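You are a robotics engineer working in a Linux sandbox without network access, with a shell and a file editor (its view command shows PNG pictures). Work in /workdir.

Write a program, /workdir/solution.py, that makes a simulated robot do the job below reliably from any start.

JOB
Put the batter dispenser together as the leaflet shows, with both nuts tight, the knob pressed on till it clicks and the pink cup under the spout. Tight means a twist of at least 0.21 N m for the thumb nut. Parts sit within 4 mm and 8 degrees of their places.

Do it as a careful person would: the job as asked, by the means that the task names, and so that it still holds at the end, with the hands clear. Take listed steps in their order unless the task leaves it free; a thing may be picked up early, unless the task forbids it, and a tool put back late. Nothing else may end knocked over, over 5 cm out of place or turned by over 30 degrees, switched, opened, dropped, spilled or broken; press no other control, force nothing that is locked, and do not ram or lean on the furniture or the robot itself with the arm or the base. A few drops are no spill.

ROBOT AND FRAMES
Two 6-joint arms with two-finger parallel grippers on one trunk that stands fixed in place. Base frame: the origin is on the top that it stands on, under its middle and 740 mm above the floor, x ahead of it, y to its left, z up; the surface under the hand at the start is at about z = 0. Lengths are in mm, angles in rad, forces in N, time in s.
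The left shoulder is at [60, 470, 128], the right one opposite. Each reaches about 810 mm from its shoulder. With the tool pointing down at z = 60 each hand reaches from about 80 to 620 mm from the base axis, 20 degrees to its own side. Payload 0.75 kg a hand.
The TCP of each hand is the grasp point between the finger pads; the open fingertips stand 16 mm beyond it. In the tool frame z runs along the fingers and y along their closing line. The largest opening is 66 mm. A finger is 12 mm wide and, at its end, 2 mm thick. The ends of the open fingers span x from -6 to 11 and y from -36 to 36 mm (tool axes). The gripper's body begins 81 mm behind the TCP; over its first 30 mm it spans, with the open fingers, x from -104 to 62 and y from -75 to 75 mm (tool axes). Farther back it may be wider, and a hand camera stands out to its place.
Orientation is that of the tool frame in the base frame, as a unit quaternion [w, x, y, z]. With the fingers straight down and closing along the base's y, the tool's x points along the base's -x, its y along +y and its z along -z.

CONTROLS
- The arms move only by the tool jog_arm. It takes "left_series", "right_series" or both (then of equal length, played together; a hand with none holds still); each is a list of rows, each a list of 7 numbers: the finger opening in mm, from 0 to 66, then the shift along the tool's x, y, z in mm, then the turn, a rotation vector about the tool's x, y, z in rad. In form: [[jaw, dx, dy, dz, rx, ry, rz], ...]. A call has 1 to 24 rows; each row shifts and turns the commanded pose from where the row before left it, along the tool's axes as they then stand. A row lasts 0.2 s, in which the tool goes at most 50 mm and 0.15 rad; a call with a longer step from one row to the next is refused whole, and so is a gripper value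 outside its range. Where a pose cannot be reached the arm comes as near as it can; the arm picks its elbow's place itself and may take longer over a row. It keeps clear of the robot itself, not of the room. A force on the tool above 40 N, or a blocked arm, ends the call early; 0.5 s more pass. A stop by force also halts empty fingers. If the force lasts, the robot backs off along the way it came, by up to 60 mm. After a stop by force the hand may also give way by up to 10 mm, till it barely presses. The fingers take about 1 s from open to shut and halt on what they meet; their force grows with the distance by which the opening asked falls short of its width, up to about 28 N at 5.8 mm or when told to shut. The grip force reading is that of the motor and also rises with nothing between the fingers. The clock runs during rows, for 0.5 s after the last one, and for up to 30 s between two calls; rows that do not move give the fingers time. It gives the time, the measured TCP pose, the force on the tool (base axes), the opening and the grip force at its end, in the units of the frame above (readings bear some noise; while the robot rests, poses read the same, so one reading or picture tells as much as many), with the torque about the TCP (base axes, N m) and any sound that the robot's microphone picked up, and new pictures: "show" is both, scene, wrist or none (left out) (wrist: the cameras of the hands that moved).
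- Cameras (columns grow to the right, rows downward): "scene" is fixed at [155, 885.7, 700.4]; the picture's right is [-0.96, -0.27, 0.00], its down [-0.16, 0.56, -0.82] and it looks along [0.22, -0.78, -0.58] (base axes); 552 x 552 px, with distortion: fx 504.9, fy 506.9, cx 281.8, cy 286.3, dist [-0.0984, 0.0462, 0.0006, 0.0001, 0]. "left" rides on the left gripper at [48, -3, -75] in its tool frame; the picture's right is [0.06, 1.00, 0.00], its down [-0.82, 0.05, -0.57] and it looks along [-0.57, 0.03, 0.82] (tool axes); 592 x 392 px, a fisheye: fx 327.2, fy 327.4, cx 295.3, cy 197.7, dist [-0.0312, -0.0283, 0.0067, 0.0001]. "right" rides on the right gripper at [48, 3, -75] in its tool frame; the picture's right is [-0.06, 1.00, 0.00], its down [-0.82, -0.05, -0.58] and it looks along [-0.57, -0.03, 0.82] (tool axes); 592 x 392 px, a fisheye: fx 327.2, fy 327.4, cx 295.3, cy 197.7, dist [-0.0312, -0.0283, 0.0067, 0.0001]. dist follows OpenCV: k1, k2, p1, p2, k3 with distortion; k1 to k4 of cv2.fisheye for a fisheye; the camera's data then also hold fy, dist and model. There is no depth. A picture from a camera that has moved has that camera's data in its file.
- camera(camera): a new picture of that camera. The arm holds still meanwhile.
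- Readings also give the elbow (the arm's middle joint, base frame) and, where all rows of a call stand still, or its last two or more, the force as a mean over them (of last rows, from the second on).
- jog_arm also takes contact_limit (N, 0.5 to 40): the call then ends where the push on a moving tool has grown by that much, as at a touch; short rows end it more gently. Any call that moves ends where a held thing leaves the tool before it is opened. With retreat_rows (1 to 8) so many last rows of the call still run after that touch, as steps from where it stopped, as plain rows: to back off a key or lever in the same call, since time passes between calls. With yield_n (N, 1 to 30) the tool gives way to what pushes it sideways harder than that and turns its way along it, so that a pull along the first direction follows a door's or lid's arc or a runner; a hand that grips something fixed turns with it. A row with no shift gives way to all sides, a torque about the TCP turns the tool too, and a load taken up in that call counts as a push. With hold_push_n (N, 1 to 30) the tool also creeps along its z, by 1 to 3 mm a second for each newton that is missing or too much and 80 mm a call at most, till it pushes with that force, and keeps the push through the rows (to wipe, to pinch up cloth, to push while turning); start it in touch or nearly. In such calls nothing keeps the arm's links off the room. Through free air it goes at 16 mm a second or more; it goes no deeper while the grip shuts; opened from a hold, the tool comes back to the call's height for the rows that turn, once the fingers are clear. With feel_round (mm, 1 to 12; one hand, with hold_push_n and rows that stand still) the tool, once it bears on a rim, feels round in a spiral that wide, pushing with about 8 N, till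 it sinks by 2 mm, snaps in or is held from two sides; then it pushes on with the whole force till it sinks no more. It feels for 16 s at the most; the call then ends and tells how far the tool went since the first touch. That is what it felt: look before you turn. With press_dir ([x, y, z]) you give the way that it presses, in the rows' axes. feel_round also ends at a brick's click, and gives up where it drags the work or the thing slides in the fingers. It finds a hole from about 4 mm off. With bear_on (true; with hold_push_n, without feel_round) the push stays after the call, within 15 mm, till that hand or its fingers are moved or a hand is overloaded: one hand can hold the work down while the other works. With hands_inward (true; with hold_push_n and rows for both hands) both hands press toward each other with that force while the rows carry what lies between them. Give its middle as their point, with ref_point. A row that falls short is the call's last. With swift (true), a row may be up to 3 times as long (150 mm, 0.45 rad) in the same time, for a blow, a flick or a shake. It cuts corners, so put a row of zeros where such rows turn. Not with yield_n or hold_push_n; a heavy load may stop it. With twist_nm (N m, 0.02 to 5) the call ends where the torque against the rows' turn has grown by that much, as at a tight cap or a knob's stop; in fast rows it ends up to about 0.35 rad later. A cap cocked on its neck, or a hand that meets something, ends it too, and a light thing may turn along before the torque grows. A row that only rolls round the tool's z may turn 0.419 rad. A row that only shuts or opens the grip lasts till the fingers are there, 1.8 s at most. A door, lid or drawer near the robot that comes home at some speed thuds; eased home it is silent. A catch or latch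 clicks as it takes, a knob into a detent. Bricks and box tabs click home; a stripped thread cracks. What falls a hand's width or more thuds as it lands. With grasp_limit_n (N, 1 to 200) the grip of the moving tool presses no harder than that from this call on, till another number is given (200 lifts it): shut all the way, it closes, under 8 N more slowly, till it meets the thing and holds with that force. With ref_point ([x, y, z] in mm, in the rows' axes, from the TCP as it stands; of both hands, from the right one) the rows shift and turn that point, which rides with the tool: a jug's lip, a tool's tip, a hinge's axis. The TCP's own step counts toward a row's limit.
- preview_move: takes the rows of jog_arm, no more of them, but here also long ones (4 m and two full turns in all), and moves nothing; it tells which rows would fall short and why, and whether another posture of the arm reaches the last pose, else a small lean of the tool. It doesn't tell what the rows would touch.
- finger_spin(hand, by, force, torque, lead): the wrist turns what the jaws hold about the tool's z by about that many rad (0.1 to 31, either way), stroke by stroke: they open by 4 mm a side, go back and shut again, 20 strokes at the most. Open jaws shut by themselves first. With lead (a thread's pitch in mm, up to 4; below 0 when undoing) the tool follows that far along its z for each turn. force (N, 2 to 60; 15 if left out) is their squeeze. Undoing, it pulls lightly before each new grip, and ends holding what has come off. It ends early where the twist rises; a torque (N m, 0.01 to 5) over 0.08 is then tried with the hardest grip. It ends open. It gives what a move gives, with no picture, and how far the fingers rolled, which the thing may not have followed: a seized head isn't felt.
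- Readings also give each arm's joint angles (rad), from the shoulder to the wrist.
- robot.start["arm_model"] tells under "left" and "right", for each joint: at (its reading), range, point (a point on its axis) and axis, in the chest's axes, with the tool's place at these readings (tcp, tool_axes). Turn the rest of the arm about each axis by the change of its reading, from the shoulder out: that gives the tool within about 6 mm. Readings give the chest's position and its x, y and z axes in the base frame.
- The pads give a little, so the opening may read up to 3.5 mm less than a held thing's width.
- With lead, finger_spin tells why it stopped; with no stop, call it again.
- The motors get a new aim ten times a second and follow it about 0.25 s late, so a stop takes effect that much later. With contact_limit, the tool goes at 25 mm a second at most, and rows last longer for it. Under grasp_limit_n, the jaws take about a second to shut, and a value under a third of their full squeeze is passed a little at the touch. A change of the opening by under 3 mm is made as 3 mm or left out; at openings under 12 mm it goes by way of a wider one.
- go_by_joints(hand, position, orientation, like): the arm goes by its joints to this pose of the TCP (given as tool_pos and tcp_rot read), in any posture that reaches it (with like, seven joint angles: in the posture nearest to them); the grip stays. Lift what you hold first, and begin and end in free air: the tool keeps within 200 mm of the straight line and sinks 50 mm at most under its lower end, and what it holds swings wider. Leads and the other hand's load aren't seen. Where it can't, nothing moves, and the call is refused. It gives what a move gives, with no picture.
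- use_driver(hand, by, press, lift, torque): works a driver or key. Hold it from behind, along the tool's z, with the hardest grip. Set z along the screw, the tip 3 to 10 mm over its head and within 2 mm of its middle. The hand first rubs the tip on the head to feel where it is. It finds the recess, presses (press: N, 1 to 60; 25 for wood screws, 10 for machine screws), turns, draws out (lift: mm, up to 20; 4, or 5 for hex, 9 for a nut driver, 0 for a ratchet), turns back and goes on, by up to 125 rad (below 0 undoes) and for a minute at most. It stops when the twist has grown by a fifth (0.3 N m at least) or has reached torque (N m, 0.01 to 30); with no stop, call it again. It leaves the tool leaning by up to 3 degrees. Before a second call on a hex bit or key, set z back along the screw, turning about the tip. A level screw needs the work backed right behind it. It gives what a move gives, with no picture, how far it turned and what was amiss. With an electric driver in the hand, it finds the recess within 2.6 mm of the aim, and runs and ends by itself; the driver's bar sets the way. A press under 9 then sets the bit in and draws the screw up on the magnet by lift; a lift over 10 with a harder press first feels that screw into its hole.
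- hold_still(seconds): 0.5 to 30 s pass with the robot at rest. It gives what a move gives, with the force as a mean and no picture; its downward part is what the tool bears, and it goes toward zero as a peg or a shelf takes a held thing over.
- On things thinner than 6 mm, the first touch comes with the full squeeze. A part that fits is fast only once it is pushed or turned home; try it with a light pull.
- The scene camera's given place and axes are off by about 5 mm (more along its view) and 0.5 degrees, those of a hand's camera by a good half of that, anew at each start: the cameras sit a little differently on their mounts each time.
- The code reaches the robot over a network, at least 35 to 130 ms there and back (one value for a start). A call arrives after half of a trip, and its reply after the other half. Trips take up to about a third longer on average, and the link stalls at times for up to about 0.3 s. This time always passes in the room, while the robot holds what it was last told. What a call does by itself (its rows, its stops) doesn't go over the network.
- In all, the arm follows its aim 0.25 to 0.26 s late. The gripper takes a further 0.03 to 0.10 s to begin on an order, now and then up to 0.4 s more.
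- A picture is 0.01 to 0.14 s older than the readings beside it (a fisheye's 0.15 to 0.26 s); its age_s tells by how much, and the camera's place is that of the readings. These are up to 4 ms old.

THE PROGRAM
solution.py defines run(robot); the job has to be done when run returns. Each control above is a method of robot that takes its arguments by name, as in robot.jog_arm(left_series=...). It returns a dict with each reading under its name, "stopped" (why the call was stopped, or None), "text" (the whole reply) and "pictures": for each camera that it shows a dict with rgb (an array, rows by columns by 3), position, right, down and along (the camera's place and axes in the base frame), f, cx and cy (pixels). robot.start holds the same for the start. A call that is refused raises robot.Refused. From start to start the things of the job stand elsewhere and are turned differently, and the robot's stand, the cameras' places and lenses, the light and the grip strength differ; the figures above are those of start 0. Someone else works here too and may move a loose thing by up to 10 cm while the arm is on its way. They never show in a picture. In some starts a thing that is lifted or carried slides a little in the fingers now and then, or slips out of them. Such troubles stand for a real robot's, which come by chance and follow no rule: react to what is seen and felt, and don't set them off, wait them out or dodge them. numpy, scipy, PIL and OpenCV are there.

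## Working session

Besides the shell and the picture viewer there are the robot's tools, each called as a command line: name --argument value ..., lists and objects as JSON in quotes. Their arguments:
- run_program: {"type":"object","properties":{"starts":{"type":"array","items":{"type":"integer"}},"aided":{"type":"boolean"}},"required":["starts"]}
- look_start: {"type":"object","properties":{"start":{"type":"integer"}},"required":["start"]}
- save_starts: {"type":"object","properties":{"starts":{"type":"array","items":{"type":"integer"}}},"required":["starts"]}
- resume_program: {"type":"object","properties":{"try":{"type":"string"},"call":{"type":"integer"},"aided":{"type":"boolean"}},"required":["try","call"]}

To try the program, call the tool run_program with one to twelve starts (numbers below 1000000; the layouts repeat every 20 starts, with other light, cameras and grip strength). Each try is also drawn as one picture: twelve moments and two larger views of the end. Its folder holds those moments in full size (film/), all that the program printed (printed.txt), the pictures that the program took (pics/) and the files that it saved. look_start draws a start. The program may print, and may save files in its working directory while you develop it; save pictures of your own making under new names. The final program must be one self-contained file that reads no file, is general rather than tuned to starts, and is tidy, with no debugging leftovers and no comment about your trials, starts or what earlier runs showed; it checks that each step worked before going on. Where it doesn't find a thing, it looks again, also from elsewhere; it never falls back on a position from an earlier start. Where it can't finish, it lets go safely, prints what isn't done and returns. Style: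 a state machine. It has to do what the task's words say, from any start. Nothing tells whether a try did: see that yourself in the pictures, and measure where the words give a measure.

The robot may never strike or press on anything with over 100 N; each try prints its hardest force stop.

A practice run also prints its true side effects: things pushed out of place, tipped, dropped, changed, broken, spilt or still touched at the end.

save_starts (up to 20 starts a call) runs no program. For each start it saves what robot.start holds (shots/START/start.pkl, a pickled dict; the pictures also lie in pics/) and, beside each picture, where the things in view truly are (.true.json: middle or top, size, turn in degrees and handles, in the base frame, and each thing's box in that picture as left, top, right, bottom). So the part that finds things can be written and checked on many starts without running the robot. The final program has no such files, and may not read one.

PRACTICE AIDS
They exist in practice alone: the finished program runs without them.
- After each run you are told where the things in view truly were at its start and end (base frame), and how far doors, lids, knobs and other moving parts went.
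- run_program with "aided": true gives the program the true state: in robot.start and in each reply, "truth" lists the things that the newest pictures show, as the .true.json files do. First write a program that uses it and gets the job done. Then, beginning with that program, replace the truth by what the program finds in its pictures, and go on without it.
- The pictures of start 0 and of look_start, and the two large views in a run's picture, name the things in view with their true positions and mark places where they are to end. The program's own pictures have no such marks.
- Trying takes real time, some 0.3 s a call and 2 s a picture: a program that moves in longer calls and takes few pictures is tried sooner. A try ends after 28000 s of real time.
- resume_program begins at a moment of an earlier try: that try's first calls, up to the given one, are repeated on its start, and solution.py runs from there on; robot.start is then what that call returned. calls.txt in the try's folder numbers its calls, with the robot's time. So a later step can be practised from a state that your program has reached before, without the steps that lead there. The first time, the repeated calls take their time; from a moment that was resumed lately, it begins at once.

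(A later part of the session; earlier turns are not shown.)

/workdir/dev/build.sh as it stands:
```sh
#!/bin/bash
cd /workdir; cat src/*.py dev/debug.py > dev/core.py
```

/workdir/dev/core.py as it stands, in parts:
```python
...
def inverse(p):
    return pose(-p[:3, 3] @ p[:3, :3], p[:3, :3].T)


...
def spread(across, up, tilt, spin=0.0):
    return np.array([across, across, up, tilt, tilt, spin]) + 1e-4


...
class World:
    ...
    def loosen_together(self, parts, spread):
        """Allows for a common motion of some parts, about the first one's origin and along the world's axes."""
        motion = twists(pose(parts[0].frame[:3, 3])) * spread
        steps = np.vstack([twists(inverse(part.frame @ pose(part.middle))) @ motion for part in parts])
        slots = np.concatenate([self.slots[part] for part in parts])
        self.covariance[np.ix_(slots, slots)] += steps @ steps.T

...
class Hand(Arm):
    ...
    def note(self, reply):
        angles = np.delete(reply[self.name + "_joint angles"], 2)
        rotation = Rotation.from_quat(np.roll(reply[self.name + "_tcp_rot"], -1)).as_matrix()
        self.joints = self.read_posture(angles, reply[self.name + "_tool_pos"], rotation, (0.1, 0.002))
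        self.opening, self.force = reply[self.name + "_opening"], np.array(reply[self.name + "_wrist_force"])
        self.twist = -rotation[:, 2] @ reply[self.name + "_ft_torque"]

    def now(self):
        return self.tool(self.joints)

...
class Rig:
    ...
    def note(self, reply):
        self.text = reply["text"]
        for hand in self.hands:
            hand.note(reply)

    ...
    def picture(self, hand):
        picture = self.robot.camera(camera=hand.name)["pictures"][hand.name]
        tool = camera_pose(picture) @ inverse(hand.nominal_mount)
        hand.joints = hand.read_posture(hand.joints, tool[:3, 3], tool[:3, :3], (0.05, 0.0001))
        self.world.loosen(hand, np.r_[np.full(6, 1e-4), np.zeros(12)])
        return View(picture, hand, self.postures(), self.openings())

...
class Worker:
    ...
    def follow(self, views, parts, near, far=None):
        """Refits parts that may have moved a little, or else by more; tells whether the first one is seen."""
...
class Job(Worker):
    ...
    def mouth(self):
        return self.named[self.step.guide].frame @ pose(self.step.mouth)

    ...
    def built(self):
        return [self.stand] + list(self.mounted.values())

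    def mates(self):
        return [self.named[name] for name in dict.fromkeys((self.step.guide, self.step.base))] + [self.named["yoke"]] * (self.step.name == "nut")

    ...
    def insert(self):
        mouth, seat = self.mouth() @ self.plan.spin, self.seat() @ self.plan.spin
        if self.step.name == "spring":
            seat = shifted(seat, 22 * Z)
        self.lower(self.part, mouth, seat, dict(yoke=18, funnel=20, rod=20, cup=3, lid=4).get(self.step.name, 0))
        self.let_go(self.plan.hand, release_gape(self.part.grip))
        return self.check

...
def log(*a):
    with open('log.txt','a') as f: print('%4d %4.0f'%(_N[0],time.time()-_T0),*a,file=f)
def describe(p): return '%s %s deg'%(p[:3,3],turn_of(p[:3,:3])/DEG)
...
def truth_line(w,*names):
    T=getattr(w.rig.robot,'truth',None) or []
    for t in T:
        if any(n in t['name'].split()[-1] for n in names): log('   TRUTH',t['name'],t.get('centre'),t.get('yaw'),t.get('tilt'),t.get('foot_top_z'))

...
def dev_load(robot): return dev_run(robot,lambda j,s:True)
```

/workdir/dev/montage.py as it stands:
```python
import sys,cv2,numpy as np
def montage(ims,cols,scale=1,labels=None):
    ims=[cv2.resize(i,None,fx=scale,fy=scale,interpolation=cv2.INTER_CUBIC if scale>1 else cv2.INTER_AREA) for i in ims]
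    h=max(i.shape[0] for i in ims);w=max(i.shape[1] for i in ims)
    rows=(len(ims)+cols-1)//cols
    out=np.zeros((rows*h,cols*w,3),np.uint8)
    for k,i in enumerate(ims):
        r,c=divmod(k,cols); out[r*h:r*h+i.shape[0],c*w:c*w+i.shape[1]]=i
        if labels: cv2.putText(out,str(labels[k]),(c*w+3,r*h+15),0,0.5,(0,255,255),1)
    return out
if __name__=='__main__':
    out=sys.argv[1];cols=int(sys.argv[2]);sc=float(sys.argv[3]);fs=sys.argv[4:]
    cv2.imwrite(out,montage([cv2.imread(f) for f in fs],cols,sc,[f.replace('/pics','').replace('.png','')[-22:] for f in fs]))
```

```bash
cd /workdir; cat src/80_*.py src/82_*.py src/86_*.py
```

```text
# ------------------------------------------------------------------------------ plans

APPROACH, HOVER, LIFT = 45.0, 16.0, 40.0
ANY_PITCH = (0, 15, 30, 45, 60, 75, 90, 105, 120, 135, 150)
LYING = dict(knob=90, nut=38, cup=78)

# A hold is the tool's pose in the part's frame. Spin turns the part's goal about its axis.
Plan = collections.namedtuple("Plan", "cost hand hold spin")


def hold_at(grip, pitch, side=1, heading=0.0):
    rotation = facing(heading, pitch)
    point = np.array(grip.point, float) * [1, side, 1]
    position = point - rotation @ [2 * abs(np.sin(pitch)), 0, grip.depth]
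    lowest = place(pose(position, rotation), [(-3, 0, FINGERTIP), (8, 0, FINGERTIP)])[:, 2].min()
    return pose(position + Z * max(grip.low - lowest, 0) * (abs(pitch) < 1.3), rotation)


def holds(grip, pitches):
    signed = sorted({sign * pitch for pitch in pitches for sign in (1, -1)}, key=abs)
    return [(pitch * DEG, hold_at(grip, pitch * DEG, side)) for pitch in signed for side in ((1, -1) if grip.point[1] else (1,))]


def gape(grip):
    return min(WIDEST, grip.width + 24)


def release_gape(grip):
    return min(WIDEST, grip.width + 16)


def backed(tool, distance):
    return tool @ pose(-distance * Z)


def righted(frame):
    """The frame spun about its z so that its y lies level."""
    level = frame[2, :3]
    return frame @ pose(0 * Z, turn(Z * np.arctan2(level[1], level[0])))


def resting(part, spot, rotation=np.eye(3)):
    """The pose in which a part with this rotation lies on a spot."""
    frame = pose(spot - rotation @ part.middle, rotation)
    return shifted(frame, Z * (spot[2] - place(frame, part.skin)[:, 2].min()))


class Planner:
    """Chooses grasps, routes and viewpoints from what the world model holds."""

    def __init__(self, rig, board):
        self.rig, self.world, self.board = rig, rig.world, board

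    def skins(self, skip=()):
        return [place(part.pose_at(self.rig.postures()), part.skin) for part in self.world.parts if part not in skip]

    def space(self, hand, opening=None, skip=(), alone=False, extra=()):
        held = [part for part in self.world.parts if part.holder is hand]
        obstacles, other = self.skins(held + list(skip)) + list(extra), self.rig.other(hand)
        if not alone:
            obstacles.append(arm_skin(other.links(other.joints), other.opening))
        load = place(held[0].frame, held[0].skin) if held and held[0] not in skip else None
        return Space(hand, self.board, obstacles, hand.opening if opening is None else opening, load)

    @staticmethod
    def best(space, options, margin=2.0):
        """Of (key, tool poses) options, the most comfortable one with room: (cost, key), or None."""
        ranked = []
        for key, tools in options:
            costs = [min(map(discomfort, space.hand.postures(tool, margin=0.08)), default=np.inf) for tool in (tools[0], tools[-1])]
            ranked.append((np.mean(costs), key, tools))
        found = []
        for cost, key, tools in sorted(ranked, key=lambda option: option[0]):
            if cost > min([total for total, _ in found], default=50):
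                break
            path = space.along(tools, margin)
            if path:
                found.append((cost + 0.05 * max(12 - space.gap(path[0]), 0) + 0.1 * max(3 - space.gap(path[-1]), 0), key))
        return min(found, key=lambda option: option[0], default=None)

    def pick_up(self, space, part, at, hold):
        """The best turn of a hold about the part's axis for taking it: (cost, hold), or None."""
        for rise in np.linspace(0, part.grip.rise, 1 + int(np.ceil(part.grip.rise / 4))):
            options = []
            for spin in part.spins():
                tool = shifted(at @ spin @ hold, rise * Z)
                if tool[2, 2] < -0.15 and abs(tool[2, 1]) < 0.5 and space.hand.postures(shifted(tool, LIFT * Z)):
                    options.append((inverse(at) @ tool, [backed(tool, APPROACH), backed(tool, APPROACH / 2), tool]))
            found = self.best(space, options)
            if found or not options:
                return found and (found[0] + 0.05 * rise, found[1])
        return None

    def set_down(self, space, part, mouth, seat, hold):
        """The best spin of a part's goal for bringing it there: (cost, spin), or None."""
        options = []
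        for spin in part.spins():
            first, last = mouth @ spin @ hold, seat @ spin @ hold
            if last[2, 2] < 0.05 and abs(last[2, 1]) < 0.5:
                options.append((spin, [shifted(first, HOVER * Z), blend(first, last, 0.5), backed(last, 25), last]))
        return self.best(space, options)

    def picks(self, part, at, pitches):
        """The ways to take a part from a pose: (cost, hand, hold) each, the best first."""
        found = []
        for hand in self.rig.hands:
            space = self.space(hand, gape(part.grip), [part], True, [place(at, part.skin)])
            for pitch, hold in holds(part.grip, pitches):
                pick = self.pick_up(space, part, at, hold)
                if pick:
                    found.append((pick[0] + 0.5 * pitch ** 2 + 0.3 * (pitch < 0), hand, pick[1]))
        return sorted(found, key=lambda pick: pick[0])

    def transfer(self, part, picks, mouth, seat):
        """The best of the picks for bringing a part to a seat, or None."""
        spaces = {hand: self.space(hand, release_gape(part.grip), [part], True, [place(seat, part.skin)]) for hand in self.rig.hands}
        plans = []
        for cost, hand, hold in picks:
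            put = all(plan.cost > cost for plan in plans) and self.set_down(spaces[hand], part, mouth, seat, hold)
            if put:
                plans.append(Plan(cost + put[0], hand, hold, put[1]))
        return min(plans, key=lambda plan: plan.cost, default=None)

    def free_spots(self, part, near, keep_off=()):
        """Places on the board that have room round them, the nearest first."""
        grid = place(self.board.frame, [(x, y, BOARD_TOP) for x in range(-120, 121, 30) for y in range(-330, 331, 30)])
        points = np.vstack(self.skins([part]) + list(keep_off))
        room = cKDTree(points[points[:, 2] > BOARD_TOP + 4, :2]).query(grid[:, :2])[0] - part.reach
        order = np.argsort(norm(grid - near) - 2 * np.minimum(room, 70))
        return grid[order][room[order] > 22]

    def relay(self, part, picks, near, onward, keep_off=()):
        """A plan and a pose for standing a part on the board, such that onward(pose) holds; or None."""
        for spot in self.free_spots(part, near, keep_off)[:30] if picks else ():
            rest = resting(part, spot)
            plan = self.transfer(part, picks[:8], rest, rest)
            if plan and onward(rest):
                return plan, rest
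        return None

    def lay_down(self, part, picks, near):
        """A plan and a pose for laying a part on its side, from where it can be stood up; or None."""
        for spot, heading in itertools.product(self.free_spots(part, near)[:10:2], np.arange(0, 360, 30) * DEG):
            rest = resting(part, spot, turn(Z * heading) @ turn(Y * LYING[part.name] * DEG))
            plan = self.transfer(part, picks[:8], rest, rest)
            if plan and self.relay(part, self.picks(part, rest, ANY_PITCH[2:5]), near, np.any):
                return plan, rest
        return None

    def clear_share(self, hand, eye, focus, parts, radius):
        """How much of the parts' outlines near the focus an eye would see."""
        shares, postures = [], self.rig.postures()
        for part in parts:
            points = part.outline(part.pose_at(postures), eye, 0.02)[0]
            points = points[norm(points - focus) < radius]
            if len(points):
                shares.append(self.world.in_sight(hand, eye, points, part, postures, self.rig.openings()).mean())
        return (min(shares) + np.mean(shares)) / 2 if shares else 1.0

    def viewpoint(self, hand, focus, parts, avoid=(), distances=(165, 210, 280), slopes=(12, 25, 40, 60), radius=30.0):
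        """A posture whose camera sees much of the parts near the focus, from a new side: (score, posture)."""
        space, options = self.space(hand, WIDEST), []
        for heading, slope, distance in itertools.product(np.arange(0, 360, 20) * DEG, slopes, distances):
            rotation = facing(heading, (55 - slope) * DEG)
            sight = rotation @ hand.mount[:3, 2]
            tool = pose(focus - distance * sight - rotation @ hand.mount[:3, 3], rotation)
            joints = min(hand.postures(tool, margin=0.1), key=discomfort, default=None)
            if joints is not None and joints[2] > 0.4 and abs(joints[4]) > 0.25:
                fresh = min([norm(np.cross(sight, unit(focus - eye))) for eye in avoid], default=1)
                merit = (0.25 + fresh) * min(distances) / distance * np.exp(-0.15 * discomfort(joints) - 0.002 * abs(slope - slopes[1]))
                options.append((merit, joints, focus - distance * sight))
        found = []
        for merit, joints, eye in sorted(options, key=lambda option: -option[0]):
            if len(found) > 24 or merit < max([score for score, _ in found], default=0):
                break
            if space.gap(joints) > 30:
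                found.append((merit * self.clear_share(hand, eye, focus, parts, radius), joints))
        return max(found, key=lambda option: option[0], default=(0, None))


# A nut is spun with the fingers straight down, and both hands have to reach the middle.
# A stand that is too far off for that, or not level, is carried by its posts.

NUT_REACH, MIDDLE_REACH = 505.0, 600.0
CORNERS = np.array([(x, y, 0) for x in (-110, 110) for y in (-60, 60)])
SMALL = ("cup", "nut", "knob", "spring", "lid")


def out_of_reach(rig, frame):
    """By how much the work on a stand in this pose lies too far from the shoulders."""
    spots = place(frame, [POST_SPAN * X, -POST_SPAN * X, 0 * X])
    far = np.array([norm((spots - hand.shoulder())[:, :2]) for hand in rig.hands])
    return max(far[:, :2].min(0).max() - NUT_REACH, far[:, 2].max() - MIDDLE_REACH)


def plate_gap(frame, points):
    """How far the nearest of the points lies from the stand's plate, seen from above."""
    return norm((abs(local(frame, points)[:, :2]) - PLATE_HALF).clip(0)).min()


def stand_sites(planner, stand):
    """Level poses within reach for the stand, each with the small parts in its way; the best first."""
    clouds = {part: place(part.frame, part.skin) for part in planner.world.parts if part is not stand and part.name != "leaflet"}
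    clouds = {part: cloud[cloud[:, 2] > BOARD_TOP + 4 * (part is planner.board) - 20 * (part is not planner.board)][::3] for part, cloud in clouds.items()}
    heading, sites = np.arctan2(stand.frame[1, 0], stand.frame[0, 0]), []
    for x, y, spin in itertools.product(range(180, 420, 12), range(-120, 121, 12), np.arange(-90, 90, 10) * DEG):
        site = pose((x, y, BOARD_TOP), turn(Z * (heading + spin)))
        inset = (BOARD_HALF - abs(local(planner.board.frame, place(site, CORNERS))[:, :2])).min()
        reach = out_of_reach(planner.rig, site)
        if inset > -15 and reach < -5:
            gaps = {part: plate_gap(site, cloud) for part, cloud in clouds.items()}
            in_way = [part for part, gap in gaps.items() if gap < 12]
            if all(part.name in SMALL for part in in_way):
                room = min(gap for part, gap in gaps.items() if part not in in_way and part is not planner.board)
                cost = norm(site[:3, 3] - stand.frame[:3, 3]) / 200 + abs(spin) + 3.5 * len(in_way)
                sites.append((cost + max(45 - room, 0) / 15 + max(reach + 30, 0) / 30 + max(5 - inset, 0) / 10, site, in_way))
    return [option[1:] for option in sorted(sites, key=lambda option: option[0])]


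def carry_frames(start, site):
    high = max(start[2, 3], site[2, 3]) + 42
    over = [pose(np.r_[frame[:2, 3], high], site[:3, :3] if frame is site else swing(frame[:3, 2], Z) @ frame[:3, :3]) for frame in (start, site)]
    return [start] + [blend(*over, share) for share in np.linspace(0, 1, 6)] + [site]


def stand_carry(planner, stand):
    """A site for the stand, a hold on a post for each hand and the parts in the way; or None."""
    rig, grip, tried = planner.rig, stand.grip, []
    spaces = {hand: planner.space(hand, gape(grip), [stand], True) for hand in rig.hands}
    others = np.vstack(planner.skins([stand, planner.board]))
    for site, in_way in stand_sites(planner, stand):
        frames = carry_frames(stand.frame, site)
        swept = np.vstack([local(frame, others[::2]) for frame in frames[1:-1]])
        repeat = any(norm(site[:3, 3] - old[:3, 3]) + 100 * norm(site[:3, 0] - old[:3, 0]) < 25 for old in tried)
        if repeat or ((abs(swept[:, :2]) < PLATE_HALF + 15).all(1) & (swept[:, 2] > -4)).any():
            continue
        tried.append(site)
        plans = []
        for ends in (stand.spins(), stand.spins()[::-1]):
            choice = []
            for hand, end in zip(rig.hands, ends):
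                options = [end @ hold_at(grip, pitch * DEG, 1, heading * DEG) for pitch in grip.pitches for heading in range(45, 316, 15)]
                choice.append(planner.best(spaces[hand], [(hold, [backed(frames[0] @ hold, APPROACH)] + [frame @ hold for frame in frames]
                                                           + [backed(site @ hold, APPROACH)]) for hold in options], 10))
            if all(choice) and hands_apart(planner, frames, [hold for _, hold in choice]):
                plans.append((choice[0][0] + choice[1][0], dict(zip(rig.hands, [hold for _, hold in choice]))))
        if plans:
            return site, min(plans, key=lambda plan: plan[0])[1], in_way
        if len(tried) > 25:
            break
    return None


def hands_apart(planner, frames, both):
    for frame in frames[::2] + frames[-1:]:
        left, right = [min(hand.postures(frame @ hold), key=discomfort) for hand, hold in zip(planner.rig.hands, both)]
        if Space(planner.rig.left, planner.board, [arm_skin(planner.rig.right.links(right), 40)], 40).gap(left) < 20:
            return False
    return True


# ----------------------------------------------------------------------------- skills

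LOOKOUTS = ((210, 390, -90), (170, 150, -30), (330, 110, -70), (290, 260, 10), (410, 280, -50), (470, 400, -95))


class Worker:
    """Looks at parts, takes them and sets them down."""

    def __init__(self, robot):
        self.world, self.board = World(), Part("board")
        self.rig, self.finder = Rig(robot, self.world), Finder(self.world, self.board)
        self.planner = Planner(self.rig, self.board)

    def load(self, hand):
        return next((part for part in self.world.parts if part.holder is hand), None)

    def go(self, hand, goal, jaw=None):
        """Travels to a posture, sending the other hand home if it is in the way."""
        jaw, other = hand.jaw if jaw is None else jaw, self.rig.other(hand)
        route = self.planner.space(hand, max(jaw, hand.opening)).route(hand.joints, goal)
        if route is None and travel(other.joints, other.home) > 40 and goal is not hand.home:
            self.park(other)
            route = self.planner.space(hand, max(jaw, hand.opening)).route(hand.joints, goal)
        if route is None:
            raise Trouble("no free route for the %s hand" % hand.name)
        hand.jaw = jaw
        self.rig.move({hand: route})

    def reach(self, hand, tool, jaw=None):
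        goal = min(hand.postures(tool), key=discomfort, default=None)
        if goal is None:
            raise Trouble("a pose is out of reach")
        self.go(hand, goal, jaw)

    def park(self, *hands):
        for hand in hands:
            if travel(hand.joints, hand.home) > 40:
                self.go(hand, hand.home)

    def look_round(self, variant):
        """Pictures of the whole table, from places that change with the variant."""
        views, swerve = [], turn(Z * 2.4 * variant) @ X * min(variant, 1)
        self.park(*self.rig.hands)
        for hand in self.rig.hands:
            for x, y, yaw in LOOKOUTS:
                tool = pose((x + 30 * swerve[0], (y + 30 * swerve[1]) * hand.side, 290), facing((yaw + 15 * swerve[0]) * hand.side * DEG))
                space = self.planner.space(hand, WIDEST)
                paths = (space.along([shifted(tool, rise * Z)], 25) for rise in (0, 45, 80))
                for path in itertools.islice(filter(None, paths), 1):
                    self.go(hand, path[0], WIDEST)
                    views.append(self.rig.picture(hand))
            self.park(hand)
        return views

    def watch(self, hands, focus, parts, avoid=(), **options):
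        """Takes one of the free hands to where it sees the parts well; returns that hand, or None."""
        choices = {hand: self.planner.viewpoint(hand, focus, parts, avoid, **options) for hand in hands}
        hand = max(hands, key=lambda each: choices[each][0])
        if choices[hand][0] > 0:
            self.go(hand, choices[hand][1], WIDEST)
            return hand
        return None

    def close_looks(self, part):
        """Pictures of a part from two sides."""
        views, near = [], max(140, 2.2 * part.reach)
        for _ in range(2):
            hand = self.watch(self.rig.hands, part.centre(), [part], [view.eye for view in views], radius=part.reach,
                              distances=(near, near + 45, near + 110), slopes=(20, 32, 45, 60))
            if hand:
                views.append(self.rig.picture(hand))
        return views

    def inspect(self, part):
        """Makes sure from near how a part lies; tells whether it is there."""
        views = self.close_looks(part)
        found = bool(views) and self.finder.refind(views, part)
        if found:
            debug_views(self, views, [part])
            self.level(part)
        return found

    def level(self, part):
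        """A part that stands nearly upright on one floor stands quite upright on it."""
        floor = self.finder.floor(place(part.frame, part.skin[part.skin[:, 2] < part.skin[:, 2].min() + 1]))
        if part.name in SMALL and lean(part.frame) < 12 * DEG and np.ptp(floor) < 1 and abs(part.frame[2, 3] - floor[0]) < 4:
            self.world.put(part, resting(part, np.r_[part.centre()[:2], floor[0]]), spread(1, 0.7, 0.002))
        elif part.name not in ("stand", "yoke"):
            self.world.put(part, righted(part.frame), spread(0.7, 0.7, 0.01))

    def follow(self, views, parts, near, far=None):
        """Refits parts that may have moved a little, or else by more; tells whether the first one is seen."""
        fits = []
        for doubt, searches in ((near, (5,)), (far, (24, 4))):
            if doubt is not None and max([support for support, _ in fits], default=0) < CLEARLY_SEEN:
                saved = self.world.snapshot()
                for part, share in zip(parts, [1.0] + [0.3] * len(parts)):
                    self.world.loosen(part, share * doubt)
                self.world.fit(views, parts, searches=searches)
                support, count = self.world.support(views, parts[0])
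                log("   follow", parts[0].name, searches[0], round(support, 2), count, np.array([100 * self.world.support([v], p)[0] for p in parts for v in views]).round())
                debug_views(self, views, parts)
                if support > SEEN and count > 12:
                    fits.append((support - 0.002 * searches[0], self.world.snapshot()))
                self.world.restore(saved, views)
        if fits:
            self.world.restore(max(fits, key=lambda fit: fit[0])[1], views)
        return bool(fits)

    def take(self, part, hand, hold):
        grip, rig = part.grip, self.rig
        self.park(rig.other(hand))
        self.reach(hand, backed(part.frame @ hold, APPROACH), gape(grip))
        for distance in (22, 5):
            before = part.centre()
            seen = self.follow([rig.picture(hand)], [part], spread(1, 0.3, 0.003, 0.005), spread(8, 0.5, 0.005, 0.05))
            if not seen or norm(part.centre() - before) > 7:
                self.withdraw(hand)
                raise Trouble("the %s is not where it was" % part.name)
            tool = part.frame @ hold
            rig.settle(hand, backed(tool, max(distance, min(norm(hand.now()[:3, 3] - tool[:3, 3]) - 8, 35))), tolerance=1.5, tries=4)
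            rig.glide(hand, backed(tool, distance))
        miss = rig.settle(hand, tool, grip.depth * Z)
        rig.set_jaws([hand], 0, grip.force)
        log("   grip miss %.1f opening %.1f" % (miss, hand.opening))
        if not grip.width - 6 < hand.opening < grip.width + 4:
            self.let_go(hand, gape(grip))
            raise Trouble("the fingers missed the %s" % part.name)
        frame = inverse(hand.now()) @ part.frame
        self.world.put(part, shifted(frame, -Y * (frame @ hold)[1, 3]), spread(0.5, 0.5, 0.01, 0.01), hand)
        rig.glide(hand, shifted(hand.now(), LIFT * Z))
        self.follow([rig.picture(hand)], [part], spread(1.5, 1.5, 0.05, 0.01), spread(4, 4, 0.15, 0.05))
        log("   in hand", describe(part.frame @ hold))

    def let_go(self, hand, opening):
        """Opens the fingers and draws them back."""
        part = self.load(hand)
        if part:
            self.world.put(part, hand.now() @ part.frame, spread(1, 1, 0.02, 0.01))
        self.rig.set_jaws([hand], opening)
        self.withdraw(hand)

    def withdraw(self, hand):
        for distance in (APPROACH, 0.75 * APPROACH, 0.5 * APPROACH):
            if hand.posture_near(backed(hand.now(), distance), hand.joints, margin=0.05) is not None:
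                self.rig.glide(hand, backed(hand.now(), distance), 10)
                break

    def lower(self, part, mouth, seat, guided=0.0):
        """Lowers a held part from mouth to seat till it bears; returns the height that is left.
        Below the height guided, the part is left to find its own way sideways."""
        hand, last = part.holder, np.inf
        foot, span = part.frame[:3, 3], max(mouth[2, 3] - seat[2, 3], 1.0)
        for _ in range(60):
            here, push = place(hand.now(), foot), -hand.strain(foot)[2]
            height = here[2] - seat[2, 3]
            log("     lower h %.1f push %.1f off" % (height, push), (here - blend(seat, mouth, np.clip(height / span, 0, 1))[:3, 3])[:2], hand.force)
            if push > 12 or height < -2.5 or (push > (3.5 if height < 2 else 7) and last - height < 0.7):
                break
            step = 3.0 if height > span - 3 else np.clip((height - 3) / 2, 2.5, 14)
            at = blend(seat, mouth, np.clip((height - step) / span, 0, 1))
            at[2, 3], last = here[2] - step, height
            if height < guided:
                at[:2, 3] += np.clip(here - at[:3, 3], -2.5, 2.5)[:2] - 0.5 * hand.strain(foot)[:2]
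            self.rig.move({hand: [hand.correction(at @ inverse(part.frame), foot, 0.04)]}, 10, free=False)
        return height

    def stand_on_board(self, part, rest):
        """Sets a held part down in a resting pose."""
        hand = part.holder
        self.reach(hand, shifted(rest, LIFT * Z) @ inverse(part.frame))
        self.follow([self.rig.picture(hand)], [part, self.board], spread(1, 1, 0.03, 0.01), spread(4, 4, 0.15, 0.05))
        self.rig.glide(hand, shifted(rest, 9 * Z) @ inverse(part.frame))
        self.rig.settle(hand, shifted(rest, 5 * Z) @ inverse(part.frame), part.frame[:3, 3], 1.5, 0.03, 5)
        self.lower(part, shifted(rest, 5 * Z), rest)
        self.let_go(hand, release_gape(part.grip))

    def line_up(self, part, mates, mouth):
        """Brings a held part right over the pose that mouth() gives, under the eyes of both hands."""
        hand, rig = part.holder, self.rig
        self.reach(hand, shifted(mouth(), HOVER * Z) @ inverse(part.frame))
        eye = place(hand.now(), hand.mount[:3, 3])
        eyes = [hand, self.watch([rig.other(hand)], mouth()[:3, 3] + 8 * Z, [part] + mates, [eye], radius=max(part.reach, 25))]
        for height in (7.0, 2.0):
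            views = [rig.picture(each) for each in eyes if each]
            if not self.follow(views, [part] + mates, spread(1, 1, 0.03, 0.01), spread(4, 4, 0.15, 0.05)):
                raise Trouble("the %s has slipped" % part.name)
            miss = rig.settle(hand, shifted(mouth(), height * Z) @ inverse(part.frame), part.frame[:3, 3], 0.5, 0.012, 10)
            log("   lined up miss %.2f" % miss, describe(inverse(mouth()) @ hand.now() @ part.frame))
        return [each for each in eyes if each]
```

```bash
cd /workdir; cat src/90_*.py dev/debug.py dev/tr.py dev/sub.py dev/dbg.py
```

```text
# -------------------------------------------------------------------------------- the job

# A part meets its guide with its foot at mouth, and ends with it at seat on its base.
Step = collections.namedtuple("Step", "label name guide mouth base seat")
STEPS = (
    Step("cup in the ring", "cup", "stand", (0, 0, 34), "stand", (0, 0, 26)),
    Step("yoke on the posts", "yoke", "stand", (0, 0, STUD_TOP), "stand", (0, 0, POST_TOP)),
    Step("first nut tight", "nut", "stand", (POST_SPAN, 0, STUD_TOP), "stand", (POST_SPAN, 0, 168)),
    Step("second nut tight", "nut", "stand", (-POST_SPAN, 0, STUD_TOP), "stand", (-POST_SPAN, 0, 168)),
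    Step("funnel in the yoke", "funnel", "yoke", (0, 0, 12), "yoke", (0, 0, YOKE_THICKNESS - FLANGE)),
    Step("rod in the funnel", "rod", "funnel", (0, 0, FUNNEL_TOP), "funnel", (0, 0, 1)),
    Step("spring over the rod", "spring", "rod", (0, 0, ROD_TOP), "rod", (0, 0, COLLAR_TOP)),
    Step("lid on the funnel", "lid", "rod", (0, 0, ROD_TOP), "funnel", (0, 0, FUNNEL_TOP - LID_SKIRT)),
    Step("knob pressed on", "knob", "rod", (0, 0, ROD_TOP), "rod", (0, 0, ROD_TOP - 12)),
)
THREAD_PITCH, TIGHT, WRIST_FRICTION = 1.25, 0.30, 0.05
SEARCH_ORDER = ("stand", "leaflet", "lid", "yoke", "funnel", "cup", "knob", "rod", "nut", "nut", "spring")


class Job(Worker):
    """The state machine: each state is a method that returns the next state."""

    def __init__(self, robot):
        super().__init__(robot)
        self.stock = [Part(name) for name in SEARCH_ORDER]
        self.named = {part.name: part for part in self.stock}
        self.stand, self.mounted, self.rounds = self.named["stand"], {}, 0
        self.step = self.part = self.plan = self.rest = None
        self.eyes, self.strokes = [], 0

    def mouth(self):
        return self.named[self.step.guide].frame @ pose(self.step.mouth)

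    def seat(self, step=None):
        step = step or self.step
        return self.named[step.base].frame @ pose(step.seat)

    def built(self):
        return [self.stand] + list(self.mounted.values())

    def mates(self):
        return [self.named[name] for name in dict.fromkeys((self.step.guide, self.step.base))] + [self.named["yoke"]] * (self.step.name == "nut")

    def survey(self):
        views = self.look_round(self.rounds)
        self.rounds += 1
        if self.board.frame is None and not self.finder.find_board(views):
            raise Trouble("the board is not in sight")
        for part in self.stock:
            if part.frame is None:
                self.finder.find(views, part)
        return self.next_step

    def next_step(self):
        self.step = next((step for step in STEPS if step not in self.mounted), None)
        if self.step is None:
            return None
        loose = [part for part in self.stock if part.name == self.step.name and part not in self.mounted.values()]
        known = [part for part in loose if part.frame is not None]
        if not known:
            return self.survey
        self.part = min(known, key=lambda part: norm(part.centre() - self.mouth()[:3, 3]))
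        return self.choose_grasp if self.inspect(self.part) else self.survey

    def direct_plan(self, at):
        step, mouth = self.step, self.mouth()
        release = {"nut": shifted(mouth, -4 * Z), "spring": shifted(self.seat(), 22 * Z)}.get(step.name, self.seat())
        return self.planner.transfer(self.part, self.planner.picks(self.part, at, self.part.grip.pitches), mouth, release)

    def choose_grasp(self):
        part, planner = self.part, self.planner
        self.plan, self.rest = self.direct_plan(part.frame), None
        if self.plan is None:
            picks, middle = planner.picks(part, part.frame, ANY_PITCH), np.array([300, 0, 0])
            self.plan, self.rest = (planner.relay(part, picks, middle, self.direct_plan)
                                    or (part.name in LYING and planner.lay_down(part, picks, middle)) or (None, None))
        if self.plan is None:
            raise Trouble("there is no way to take the %s" % part.name)
        log("plan", self.plan.hand.name, "%.2f" % self.plan.cost, "pitch %.0f" % (angle_between(self.plan.hold[:3, 2], -Z) / DEG), None if self.rest is None else self.rest[:3, 3])
        return self.pick

    def pick(self):
        self.take(self.part, self.plan.hand, self.plan.hold)
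        return self.approach if self.rest is None else self.put_by

    def put_by(self):
        self.stand_on_board(self.part, self.rest @ self.plan.spin)
        return self.next_step

    def approach(self):
        self.eyes = self.line_up(self.part, self.mates(), lambda: self.mouth() @ self.plan.spin)
        return {"nut": self.start_nut, "knob": self.press}.get(self.step.name, self.insert)

    def insert(self):
        mouth, seat = self.mouth() @ self.plan.spin, self.seat() @ self.plan.spin
        if self.step.name == "spring":
            seat = shifted(seat, 22 * Z)
        self.lower(self.part, mouth, seat, dict(yoke=18, funnel=20, rod=20, cup=3, lid=4).get(self.step.name, 0))
        self.let_go(self.plan.hand, release_gape(self.part.grip))
        return self.check

    def start_nut(self):
        part, hand = self.part, self.plan.hand
        mouth = self.mouth() @ self.plan.spin
        self.lower(part, mouth, shifted(mouth, -6 * Z), 4)
        self.rig.relax(hand)
        self.park(self.rig.other(hand))
        self.world.put(part, shifted(mouth, -6 * Z), spread(0.3, 1, 0.003))
        self.eyes, self.strokes = [hand], 0
        return self.stroke

    def roll_room(self, hand, sense):
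        """How far the hand can roll round the nut in this sense."""
        space, step = self.planner.space(hand, release_gape(self.part.grip), [self.part]), -np.eye(6)[5] * hand.side * sense
        return next(angle for angle in np.arange(0, 7, 0.1) for joints in [hand.joints + (angle + 0.1) * step]
                    if joints[5] * step[5] > 2.85 or space.gap(joints) < 0)

    def nut_height(self):
        return local(self.seat(), self.part.frame[:3, 3])[2]

    def stroke(self):
        hand, self.strokes = self.plan.hand, self.strokes + 1
        if self.strokes > 24:
            raise Trouble("the nut does not run down")
        before = hand.joints[5]
        resisted = self.rig.roll(hand, self.roll_room(hand, 1), 0.3, twist_nm=0.1)
        height = max(self.nut_height() - THREAD_PITCH * abs(hand.joints[5] - before) / (2 * np.pi), 0)
        self.world.put(self.part, self.seat() @ pose(height * Z), spread(0.3, 0.5, 0.003))
        log("   stroke", resisted, "twist %.2f height %.1f" % (hand.twist, height), hand.joints)
        return self.tighten if resisted and height < 1.5 else self.regrip

    def regrip(self):
        part, hand, rig = self.part, self.plan.hand, self.rig
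        rig.set_jaws([hand], release_gape(part.grip))
        views = [rig.picture(hand)]
        rig.roll(hand, -self.roll_room(hand, -1))
        self.world.loosen_together(self.built() + [part], spread(1.5, 0, 0, 0.01))
        if not self.follow(views + [rig.picture(hand)], self.mates() + [part], spread(0.2, 0.2, 0.001)):
            raise Trouble("the stand has moved")
        axis = self.seat()
        tool = pose(place(axis, (self.nut_height() + 22) * Z), swing(hand.now()[:3, 2], -axis[:3, 2]) @ hand.now()[:3, :3])
        log("   nut", describe(inverse(axis) @ part.frame), "hand", describe(inverse(tool) @ hand.now()))
        rig.settle(hand, tool, 10 * Z, 0.8)
        rig.relax(hand)
        rig.set_jaws([hand], 0, 8)
        return self.stroke

    def tighten(self):
        hand, twists = self.plan.hand, []
        self.rig.set_jaws([hand], 0)
        for _ in range(int(self.roll_room(hand, 1) / 0.04)):
            self.rig.roll(hand, 0.04)
            twists.append(hand.twist - WRIST_FRICTION)
            if len(twists) > 2 and np.mean(twists[-3:]) > TIGHT:
                log("   twists", np.round(100 * np.array(twists)))
                self.let_go(hand, release_gape(self.part.grip))
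                return self.check
            if len(twists) > 5 and np.mean(twists[-3:]) < 0.06:
                break
        log("   twists", np.round(100 * np.array(twists)))
        return self.regrip

    def press(self):
        return None

    def check(self):
        part = self.part
        seen = self.follow([self.rig.picture(hand) for hand in self.eyes], [part] + self.mates(), spread(2, 2, 0.03, 0.02), spread(5, 5, 0.1, 0.05))
        off = inverse(self.seat()) @ part.frame
        log("check", seen, off[:3, 3], "tilt %.1f" % (lean(off) / DEG))
        truth_line(self, part.name, "stand")
        self.mounted[self.step] = part
        return self.next_step
import os,pickle,time
np.set_printoptions(precision=1,suppress=True,linewidth=200)
_T0=time.time();_N=[0]
def log(*a):
    with open('log.txt','a') as f: print('%4d %4.0f'%(_N[0],time.time()-_T0),*a,file=f)
def describe(p): return '%s %s deg'%(p[:3,3],turn_of(p[:3,:3])/DEG)
_K=[0]
def debug_views(w,views,parts):
    ims=[]
    for v in views:
        p=parts[0];at=p.pose_at(v.joints);c=place(at,p.middle);s=float(np.clip(norm(v.eye-c)/327*400/(2.3*p.reach+25),0.8,3))
        im=cv2.resize((255*(v.rgb[...,::-1]/255.)**0.65).astype(np.uint8),None,fx=s,fy=s,interpolation=cv2.INTER_CUBIC)
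        for q in parts:
            P,uv,n=w.world.visible(v,q)
            if len(P):
                r,g=v.edges(uv,n,1);ok=(abs(r)<0.9)&(g>3)
                for u,o in zip((uv+.5)*s-.5,ok): cv2.circle(im,tuple(int(x) for x in np.round(u*16)),14,(0,255,0) if o else (0,0,255),-1,cv2.LINE_AA,4)
        x,y=np.clip(v.project(c),0,[592,392])*s;pad=cv2.copyMakeBorder(im,200,200,200,200,0);o=pad[int(y):int(y)+400,int(x):int(x)+400]
        o=np.ascontiguousarray(o[::-1,::-1] if v.fisheye else o);cv2.putText(o,'%d %s %s'%(_N[0],p.name,getattr(v.owner,'name','scene')),(4,16),0,0.55,(0,255,255),1);ims.append(o)
    os.makedirs('dbg',exist_ok=True)
    for o in ims[:4]: cv2.imwrite('dbg/%03d_%04d.jpg'%(_K[0],_N[0]),o);_K[0]+=1
class Spy:
    """counts calls, keeps the newest truth, logs odd texts"""
    def __init__(s,robot): s.robot=robot;s.start=robot.start;s.Refused=robot.Refused;s.truth=robot.start.get('truth')
    def __getattr__(s,name):
        if name.startswith('__'): raise AttributeError(name)
        f=getattr(s.robot,name)
        def call(**kw):
            _N[0]+=1;r=s.last=f(**kw)
            if r.get('truth'): s.truth=r['truth']
            extra=[l for l in r['text'].split('\n') if not l.startswith(('time_s','left_','right_','chest','truth')) and l.strip() and 'joints allow' not in l]
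            if name!='camera' and (extra or r.get('stopped')): log('  <%s>'%name,r.get('stopped'),' | '.join(extra)[:500])
            return r
        return call
def truth_line(w,*names):
    T=getattr(w.rig.robot,'truth',None) or []
    for t in T:
        if any(n in t['name'].split()[-1] for n in names): log('   TRUTH',t['name'],t.get('centre'),t.get('yaw'),t.get('tilt'),t.get('foot_top_z'))

_pic=Rig.picture
def _picture(s,hand):
    s.robot.last=None;v=_pic(s,hand)
    os.makedirs('views',exist_ok=True);r=s.robot.last;p=dict(r['pictures'][hand.name]);p['rgb']=cv2.imencode('.png',np.asarray(p['rgb']))[1]
    pickle.dump(dict(picture=p,hand=hand.name,joints={h.name:q for h,q in v.joints.items()},openings={h.name:q for h,q in v.openings.items()},truth=r.get('truth')),open('views/%04d.pkl'%_N[0],'wb'))
    return v
Rig.picture=_picture
def load_views(rig,folder,first=0,last=1e9):
    import glob
    out=[];H={h.name:h for h in rig.hands}
    for f in sorted(glob.glob(folder+'/views/*.pkl')):
        if first<=int(f[-8:-4])<=last:
            d=pickle.load(open(f,'rb'));d['picture']['rgb']=cv2.imdecode(d['picture']['rgb'],1)
            out.append(View(d['picture'],H[d['hand']],{H[k]:q for k,q in d['joints'].items()},{H[k]:q for k,q in d['openings'].items()}));out[-1].truth=d['truth'];out[-1].n=int(f[-8:-4])
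    return out
def dev_run(robot,stop_at=None,patch=None):
    """runs the state machine, saving the job before each state; /workdir/dev/resume.txt names a saved one"""
    spy=Spy(robot);f='/workdir/dev/resume.txt'
    if robot.start['time_s']>1:
        job,name,_N[0]=pickle.load(open(open(f).read().strip(),'rb'));job.rig.robot=spy;state=getattr(job,name)
        for p in job.stock+[job.board]:
            q=Part(p.name);p.grip,p.solids,p.skin=q.grip,q.solids,q.skin
        job.mounted={[t for t in STEPS if t.label==s.label][0]:p for s,p in job.mounted.items()}
        if job.step: job.step=[t for t in STEPS if t.label==job.step.label][0]
    else: job=Job(spy);state=job.survey
    os.makedirs('states',exist_ok=True)
    while state:
        job.rig.robot=None;pickle.dump((job,state.__name__,_N[0]),open('states/%04d_%s.pkl'%(_N[0],state.__name__),'wb'));job.rig.robot=spy
        log('STATE',state.__name__,job.step and job.step.label)
        if stop_at and stop_at(job,state.__name__): break
        state=job.advance(state) if hasattr(job,'advance') else state()
    return job
_move=Rig.move
TRACE=[False]
def _mv(s,paths,stride=35.0,free=True):
    b={h:(h.joints,h.command,h.slack()) for h in paths}
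    _move(s,paths,stride,free)
    for h,p in paths.items():
        if TRACE[0] and travel(p[-1],b[h][0])<25:
            log('       want',(p[-1]-b[h][0])*1e3,'cmd',(h.command-b[h][1])*1e3,'got',(h.joints-b[h][0])*1e3,'slack',b[h][2]*1e3,'play',h.friction(h.joints)[1][:3]*1e3)
Rig.move=_mv
def dev_load(robot): return dev_run(robot,lambda j,s:True)
import sys,glob,pickle,numpy as np
np.set_printoptions(precision=0,suppress=True,linewidth=200)
d=glob.glob('/workdir/runs/%s*'%sys.argv[1])[0];a,b=int(sys.argv[2]),int(sys.argv[3])
for f in sorted(glob.glob(d+'/views/*.pkl')):
    n=int(f[-8:-4])
    if a<=n<=b:
        v=pickle.load(open(f,'rb'))
        print(n,v['hand'][0],v['joints'][v['hand']]*1000,' | '.join('%s %s %d t%d %s'%(t['name'].split()[-1],np.array(t['centre']),t['yaw'],t['tilt'],np.array(t.get('foot_top_z',[0]))) for t in v['truth'] or [] if t['name'].split()[-1] in sys.argv[4:] and (t['centre'][2]>60 or len(sys.argv)==5)))
def sub(f,a,b):
    f='/workdir/src/'+[x for x in __import__('os').listdir('/workdir/src') if x.startswith(f)][0]
    s=open(f).read();assert s.count(a)==1,(f,a[:60],s.count(a));open(f,'w').write(s.replace(a,b))
def between(f,a,b,new):
    """replaces from the start of a up to (not including) b"""
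    f='/workdir/src/'+[x for x in __import__('os').listdir('/workdir/src') if x.startswith(f)][0]
    s=open(f).read();assert s.count(a)==1,(f,a,s.count(a));i=s.index(a);j=len(s) if b is None else s.index(b,i+1);open(f,'w').write(s[:i]+new+s[j:])
import sys,glob,cv2
sys.path.insert(0,'/workdir/dev')
from montage import montage
d=glob.glob('/workdir/runs/%s*'%sys.argv[1])[0];a,b=int(sys.argv[2]),int(sys.argv[3]);sc=float(sys.argv[4]) if len(sys.argv)>4 else 0.9
fs=[f for f in sorted(glob.glob(d+'/dbg/*.jpg')) if a<=int(f[-8:-4])<=b][:15]
cv2.imwrite('/workdir/view/a.jpg',montage([cv2.imread(f) for f in fs],min(len(fs),5),sc));print(len(fs))
```

```bash
cd /workdir; ls runs/019_start34/states | tr '\n' ' '; sed -n '/ 26[0-9] .*STATE/,$p' runs/019_start34/log.txt | cut -c1-170 | head -90; cat solution.py
```

```text
0155_approach.pkl 0177_start_nut.pkl 0183_stroke.pkl 0184_regrip.pkl 0192_stroke.pkl 0193_regrip.pkl 0201_stroke.pkl 0202_regrip.pkl 0210_stroke.pkl 0211_regrip.pkl 0222_stroke.pkl 0223_regrip.pkl 0232_stroke.pkl 0233_regrip.pkl 0242_stroke.pkl 0243_regrip.pkl 0251_stroke.pkl 0252_tighten.pkl 0267_check.pkl 0268_next_step.pkl 0274_choose_grasp.pkl 0274_pick.pkl 0289_put_by.pkl 0304_next_step.pkl 0308_choose_grasp.pkl 0308_pick.pkl 0323_approach.pkl 0344_start_nut.pkl 0350_stroke.pkl 0351_regrip.pkl 0360_stroke.pkl 0361_regrip.pkl 0373_stroke.pkl 0374_regrip.pkl  267  148 STATE check first nut tight
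 268  148    follow nut 5 0.21 133 [21. 18.  7.]
 268  149    follow nut 24 0.84 137 [84. 79. 89.]
 268  149 check True [ 4.  -4.2 -1.2] tilt 4.3
 268  149    TRUTH dispenser stand [291.0, -16.0, 103.0] -93.0 0 [12.0, 193.0]
 268  149    TRUTH thumb nut [119.0, 159.0, 9.0] 144.0 0 [0.0, 17.0]
 268  149    TRUTH thumb nut [295.0, 79.0, 188.0] 146.0 0 [180.0, 197.0]
 268  149 STATE next_step first nut tight
 274  154       nut bonus 0.00 support 0.76 217 [119.4 157.4   6.8] tilt 2
 274  154 STATE choose_grasp second nut tight
 274  155 plan right 0.34 pitch 15 [437.  -84.1  11.8]
 274  155 STATE pick second nut tight
 278  160    follow nut 5 0.69 146 [69.]
 278  160    follow nut 24 0.67 146 [67.]
 282  162    follow nut 5 0.59 169 [59.]
 282  162    follow nut 24 0.62 169 [62.]
 287  164    grip miss 0.8 opening 30.4
 289  165    follow nut 5 0.55 130 [55.]
 289  165    follow nut 24 0.64 130 [64.]
 289  165    in hand [-1.1  0.2 -1.2] [-0.1  0.1 -0. ] deg
 289  165 STATE put_by second nut tight
 292  170    follow nut 5 0.59 130 [ 59. 100.]
 292  170    follow nut 24 0.86 130 [ 86. 100.]
 297  173      lower h 5.1 push -0.4 off [ 0.5 -0.4] [ 4.1  3.8 -2.2]
 298  174      lower h 4.4 push 0.4 off [ 0.2 -0.2] [-3.7 -5.6  0. ]
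 299  175      lower h 3.0 push 2.1 off [0.3 0. ] [-2.1 -1.3  1.5]
 300  175      lower h 2.3 push 4.4 off [0.4 0.4] [-2.2 -2.5  3.9]
 301  177      lower h 2.4 push 5.9 off [0.9 1. ] [-4.9 -5.7  5.9]
 302  178      lower h 2.3 push 8.6 off [1.3 1.4] [ 0.  -1.4 11.3]
 304  180 STATE next_step second nut tight
 308  184       nut bonus 0.00 support 0.77 165 [439.6 -82.2  20.2] tilt 3
 308  184 STATE choose_grasp second nut tight
 308  184 plan right 0.24 pitch 0 None
 308  184 STATE pick second nut tight
 310  186    follow nut 5 0.6 145 [60.]
 310  186    follow nut 24 0.61 145 [61.]
 315  188    follow nut 5 0.57 176 [57.]
 315  188    follow nut 24 0.57 176 [57.]
 321  192    grip miss 0.6 opening 30.8
 323  193    follow nut 5 0.71 135 [71.]
 323  193    follow nut 24 0.67 135 [67.]
 323  193    in hand [-0.9  0.4 -1.8] [ 0.9  0.7 -0.3] deg
 323  193 STATE approach second nut tight
 327  199    follow nut 5 0.57 197 [64. 42. 77. 85. 97. 96.]
 327  199    follow nut 24 0.56 195 [56. 56. 79. 87. 97. 96.]
 337  205    lined up miss 0.59 [0.2 0.6 7.7] [ 0.5  0.1 -0.4] deg
 339  206    follow nut 5 0.63 197 [63. 63. 75. 88. 95. 95.]
 339  207    follow nut 24 0.65 194 [63. 71. 95. 87. 94. 95.]
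 344  210    lined up miss 0.46 [-0.4 -0.1  1.8] [ 0.1 -0.4  0.5] deg
 344  210 STATE start_nut second nut tight
 344  210      lower h 7.8 push -0.2 off [-0.4 -0.1] [1.6 4.2 0.5]
 345  211      lower h 6.4 push 0.0 off [-0.6  0. ] [-1.9 -3.6  0.3]
 346  212      lower h 6.3 push 2.7 off [-0.6  0. ] [-1.3 -2.3  4.8]
 347  212      lower h 6.3 push 5.7 off [-0.5 -0. ] [-3.  -3.2  7.3]
 348  213      lower h 6.2 push 8.6 off [-0.4  0.1] [-2.7 -0.5 12. ]
 350  216 STATE stroke second nut tight
 351  217    stroke False twist 0.02 height 6.4 [1.  0.2 1.4 0.  1.5 2.8]
 351  217 STATE regrip second nut tight
 355  220    follow stand 5 0.81 110 [ 46.  91. 100.  97.  18.  23.]
 355  220    nut [-0.2  0.2  6.4] [-0.1 -0.1  0.1] deg hand [ 0.2  0.2 -3.3] [1.4 1.5 0. ] deg
 360  222 STATE stroke second nut tight
 361  225   <jog_arm> stopped in row 18 (right hand): the torque grew by the amount asked; the commanded pose is now the measured one stopped in row 18 (right hand): the 
 361  225    stroke True twist -0.00 height 5.4 [1.  0.2 1.4 0.  1.5 2. ]
 361  225 STATE regrip second nut tight
 365  229    follow stand 5 0.94 155 [94. 93. 95. 95. 20. 14.]
 365  229    nut [-0.2 -0.6  5.4] [-0.1 -0.   0.1] deg hand [ 1.  -7.2 -3.5] [ 1.  1. -0.] deg
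 373  232 STATE stroke second nut tight
 374  236   <jog_arm> stopped in row 18 (right hand): the torque grew by the amount asked; the commanded pose is now the measured one stopped in row 18 (right hand): the 
 374  236    stroke True twist -0.07 height 4.5 [ 1.   0.2  1.4 -0.   1.6  1.9]
 374  236 STATE regrip second nut tight
 378  241    follow stand 5 0.22 170 [ 3. 27. 16. 10.  7. 17.]
import sys;sys.path.insert(0,'/workdir/dev')
from core import *
def run(robot):
    dev_run(robot)
```

```bash
cd /workdir; cat > solution.py <<'EOF'
import sys;sys.path.insert(0,'/workdir/dev')
from core import *
def run(robot):
    j=dev_load(robot);rig=j.rig;h=j.plan.hand;part=j.part
    def look(tag):
        views=[rig.picture(e) for e in j.eyes]
        j.world.loosen_together(j.built(),spread(1.5,0,0,0.01))
        j.follow(views,[part]+j.mates(),spread(1,3,0.03,0.01),spread(4,4,0.15,0.05))
        log(tag,'nut vs mouth',describe(inverse(j.mouth()@j.plan.spin)@h.now()@part.frame),'in hand',describe(part.frame));truth_line(j,'nut','stand')
    look('before')
    r=rig.robot.jog_arm(**{h.name+'_series':[[0,0,0,0,0,0,0]]*6},hold_push_n=6,feel_round=3);rig.note(r)
    log(r['text'][-700:],r['time_s'])
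    look('after')
EOF
echo /workdir/runs/019_start34/states/0344_start_nut.pkl > dev/resume.txt; dev/build.sh
```

```text
(no output)
```

resume_program --try "019_start34" --call 344 --aided true

```text
start 34: the program ran to its end; ended at 652 s after 5 calls; force stops 0; side effects: none; picture: runs/020_start34/film.png
truly, at the start (base frame, mm): dispenser stand middle [281.0, -22.0, 103.0], turned -90.0 degrees; small pink cup middle [408.0, -90.0, 27.0], turned -168.0 degrees; funnel yoke middle [301.0, 263.0, 28.0], turned 0.0 degrees; batter funnel middle [450.0, -338.0, 80.0], turned -39.0 degrees; valve rod middle [416.0, -207.0, 105.0], turned -90.0 degrees; valve spring middle [411.0, 16.0, 26.0], turned 103.0 degrees; funnel lid middle [229.0, -250.0, 27.0], turned 28.0 degrees; thumb nut middle [119.0, 159.0, 9.0], turned 144.0 degrees; thumb nut middle [396.0, 153.0, 21.0], turned 5.0 degrees; valve knob middle [349.0, 146.0, 25.0], turned -170.0 degrees; dispenser board middle [316.0, -22.0, 20.0], turned -90.0 degrees; dispenser leaflet middle [594.0, 285.0, 133.0], turned -89.0 degrees
truly, at the end (base frame, mm): dispenser stand middle [291.0, -16.0, 103.0], turned -93.0 degrees; small pink cup middle [291.0, -14.0, 53.0], turned -153.0 degrees; funnel yoke middle [291.0, -15.0, 176.0], turned -93.0 degrees; batter funnel middle [450.0, -338.0, 80.0], turned -39.0 degrees; valve rod middle [416.0, -207.0, 105.0], turned -90.0 degrees; valve spring middle [411.0, 16.0, 26.0], turned 103.0 degrees; funnel lid middle [229.0, -250.0, 27.0], turned 28.0 degrees; thumb nut middle [295.0, 79.0, 188.0], turned 146.0 degrees; valve knob middle [349.0, 146.0, 25.0], turned -170.0 degrees; dispenser board middle [316.0, -22.0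, 20.0], turned -90.0 degrees; dispenser leaflet middle [594.0, 285.0, 133.0], turned -89.0 degrees
```

```bash
cd /workdir; cut -c1-900 runs/020_start34/log.txt; python3 dev/dbg.py 020 0 999
```

```text
 344  159 STATE start_nut second nut tight
 346  160    follow nut 5 0.24 175 [26. 17. 91. 82. 60. 94.]
 346  161    follow nut 24 0.16 189 [18. 11. 92. 84. 61. 95.]
 346  161 before nut vs mouth [ 7.1  8.4 22.6] [ 4.  -3.5 -0.1] deg in hand [-0.   0.2 17.1] [  89.2 -155.4   -2.9] deg
 346  161    TRUTH dispenser stand [291.0, -16.0, 103.0] -93.0 0 [12.0, 193.0]
 346  161    TRUTH thumb nut [579.0, 58.0, 9.0] 153.0 180 [0.0, 17.0]
 346  161    TRUTH thumb nut [295.0, 79.0, 188.0] 146.0 0 [180.0, 197.0]
 347  169   <jog_arm> stopped in row 6 (right hand): it sank and bears again, or is held from two sides; the commanded pose is now the measured one the right tool went since the first touch: [5.4, -9.9, -12.9] | stopped in row 6 (right hand): it sank and bears again, or is held from two sides; the commanded pose is now the measured one
 347  169  368.2]
right_tool_pos: [297.9, -117.6, 199.6]
right_tcp_rot: [0.071, -0.473, 0.877, 0.04]
right_wrist_force: [-1.4, -1.3, 0.2]
right_mean force: [0.08, 0.56, 6.79]
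right_ft_torque: [0.02, -0.09, 0.0]
right_opening: 0.0
right_grip_force: 26.5
right_joint angles: [0.974, 0.115, 0.0, 1.531, 0.007, 1.333, -0.017]
right_elbow: [113.0, -392.9, 419.0]
right joints allow a turn about the tool's z of: [2.967, -2.967]
the right tool went since the first touch: [5.4, -9.9, -12.9]
chest position: [-0.1, -0.2, 127.7]
chest axes: [[1.0, 0.0, 0.0], [0.0, 1.0, 0.0], [0.0, 0.0, 1.0]]
stopped in row 6 (right hand): it sank and bears again, or is held from two sides; the commanded pose is now the measured one 651.8
 349  170    follow nut 5 0.38 105 [12. 51. 82. 81. 89. 93.]
 349  170    follow nut 24 0.33 99 [ 9. 46. 88. 82. 90. 93.]
 349  170 after nut vs mouth [ 13.5   0.9 -11.4] [ 5.8 -4.4 -0.1] deg in hand [-0.   0.2 17.1] [  89.2 -155.4   -2.9] deg
 349  170    TRUTH dispenser stand [291.0, -16.0, 103.0] -93.0 0 [12.0, 193.0]
 349  170    TRUTH thumb nut [579.0, 58.0, 9.0] 153.0 180 [0.0, 17.0]
 349  170    TRUTH thumb nut [295.0, 79.0, 188.0] 146.0 0 [180.0, 197.0]
8
```

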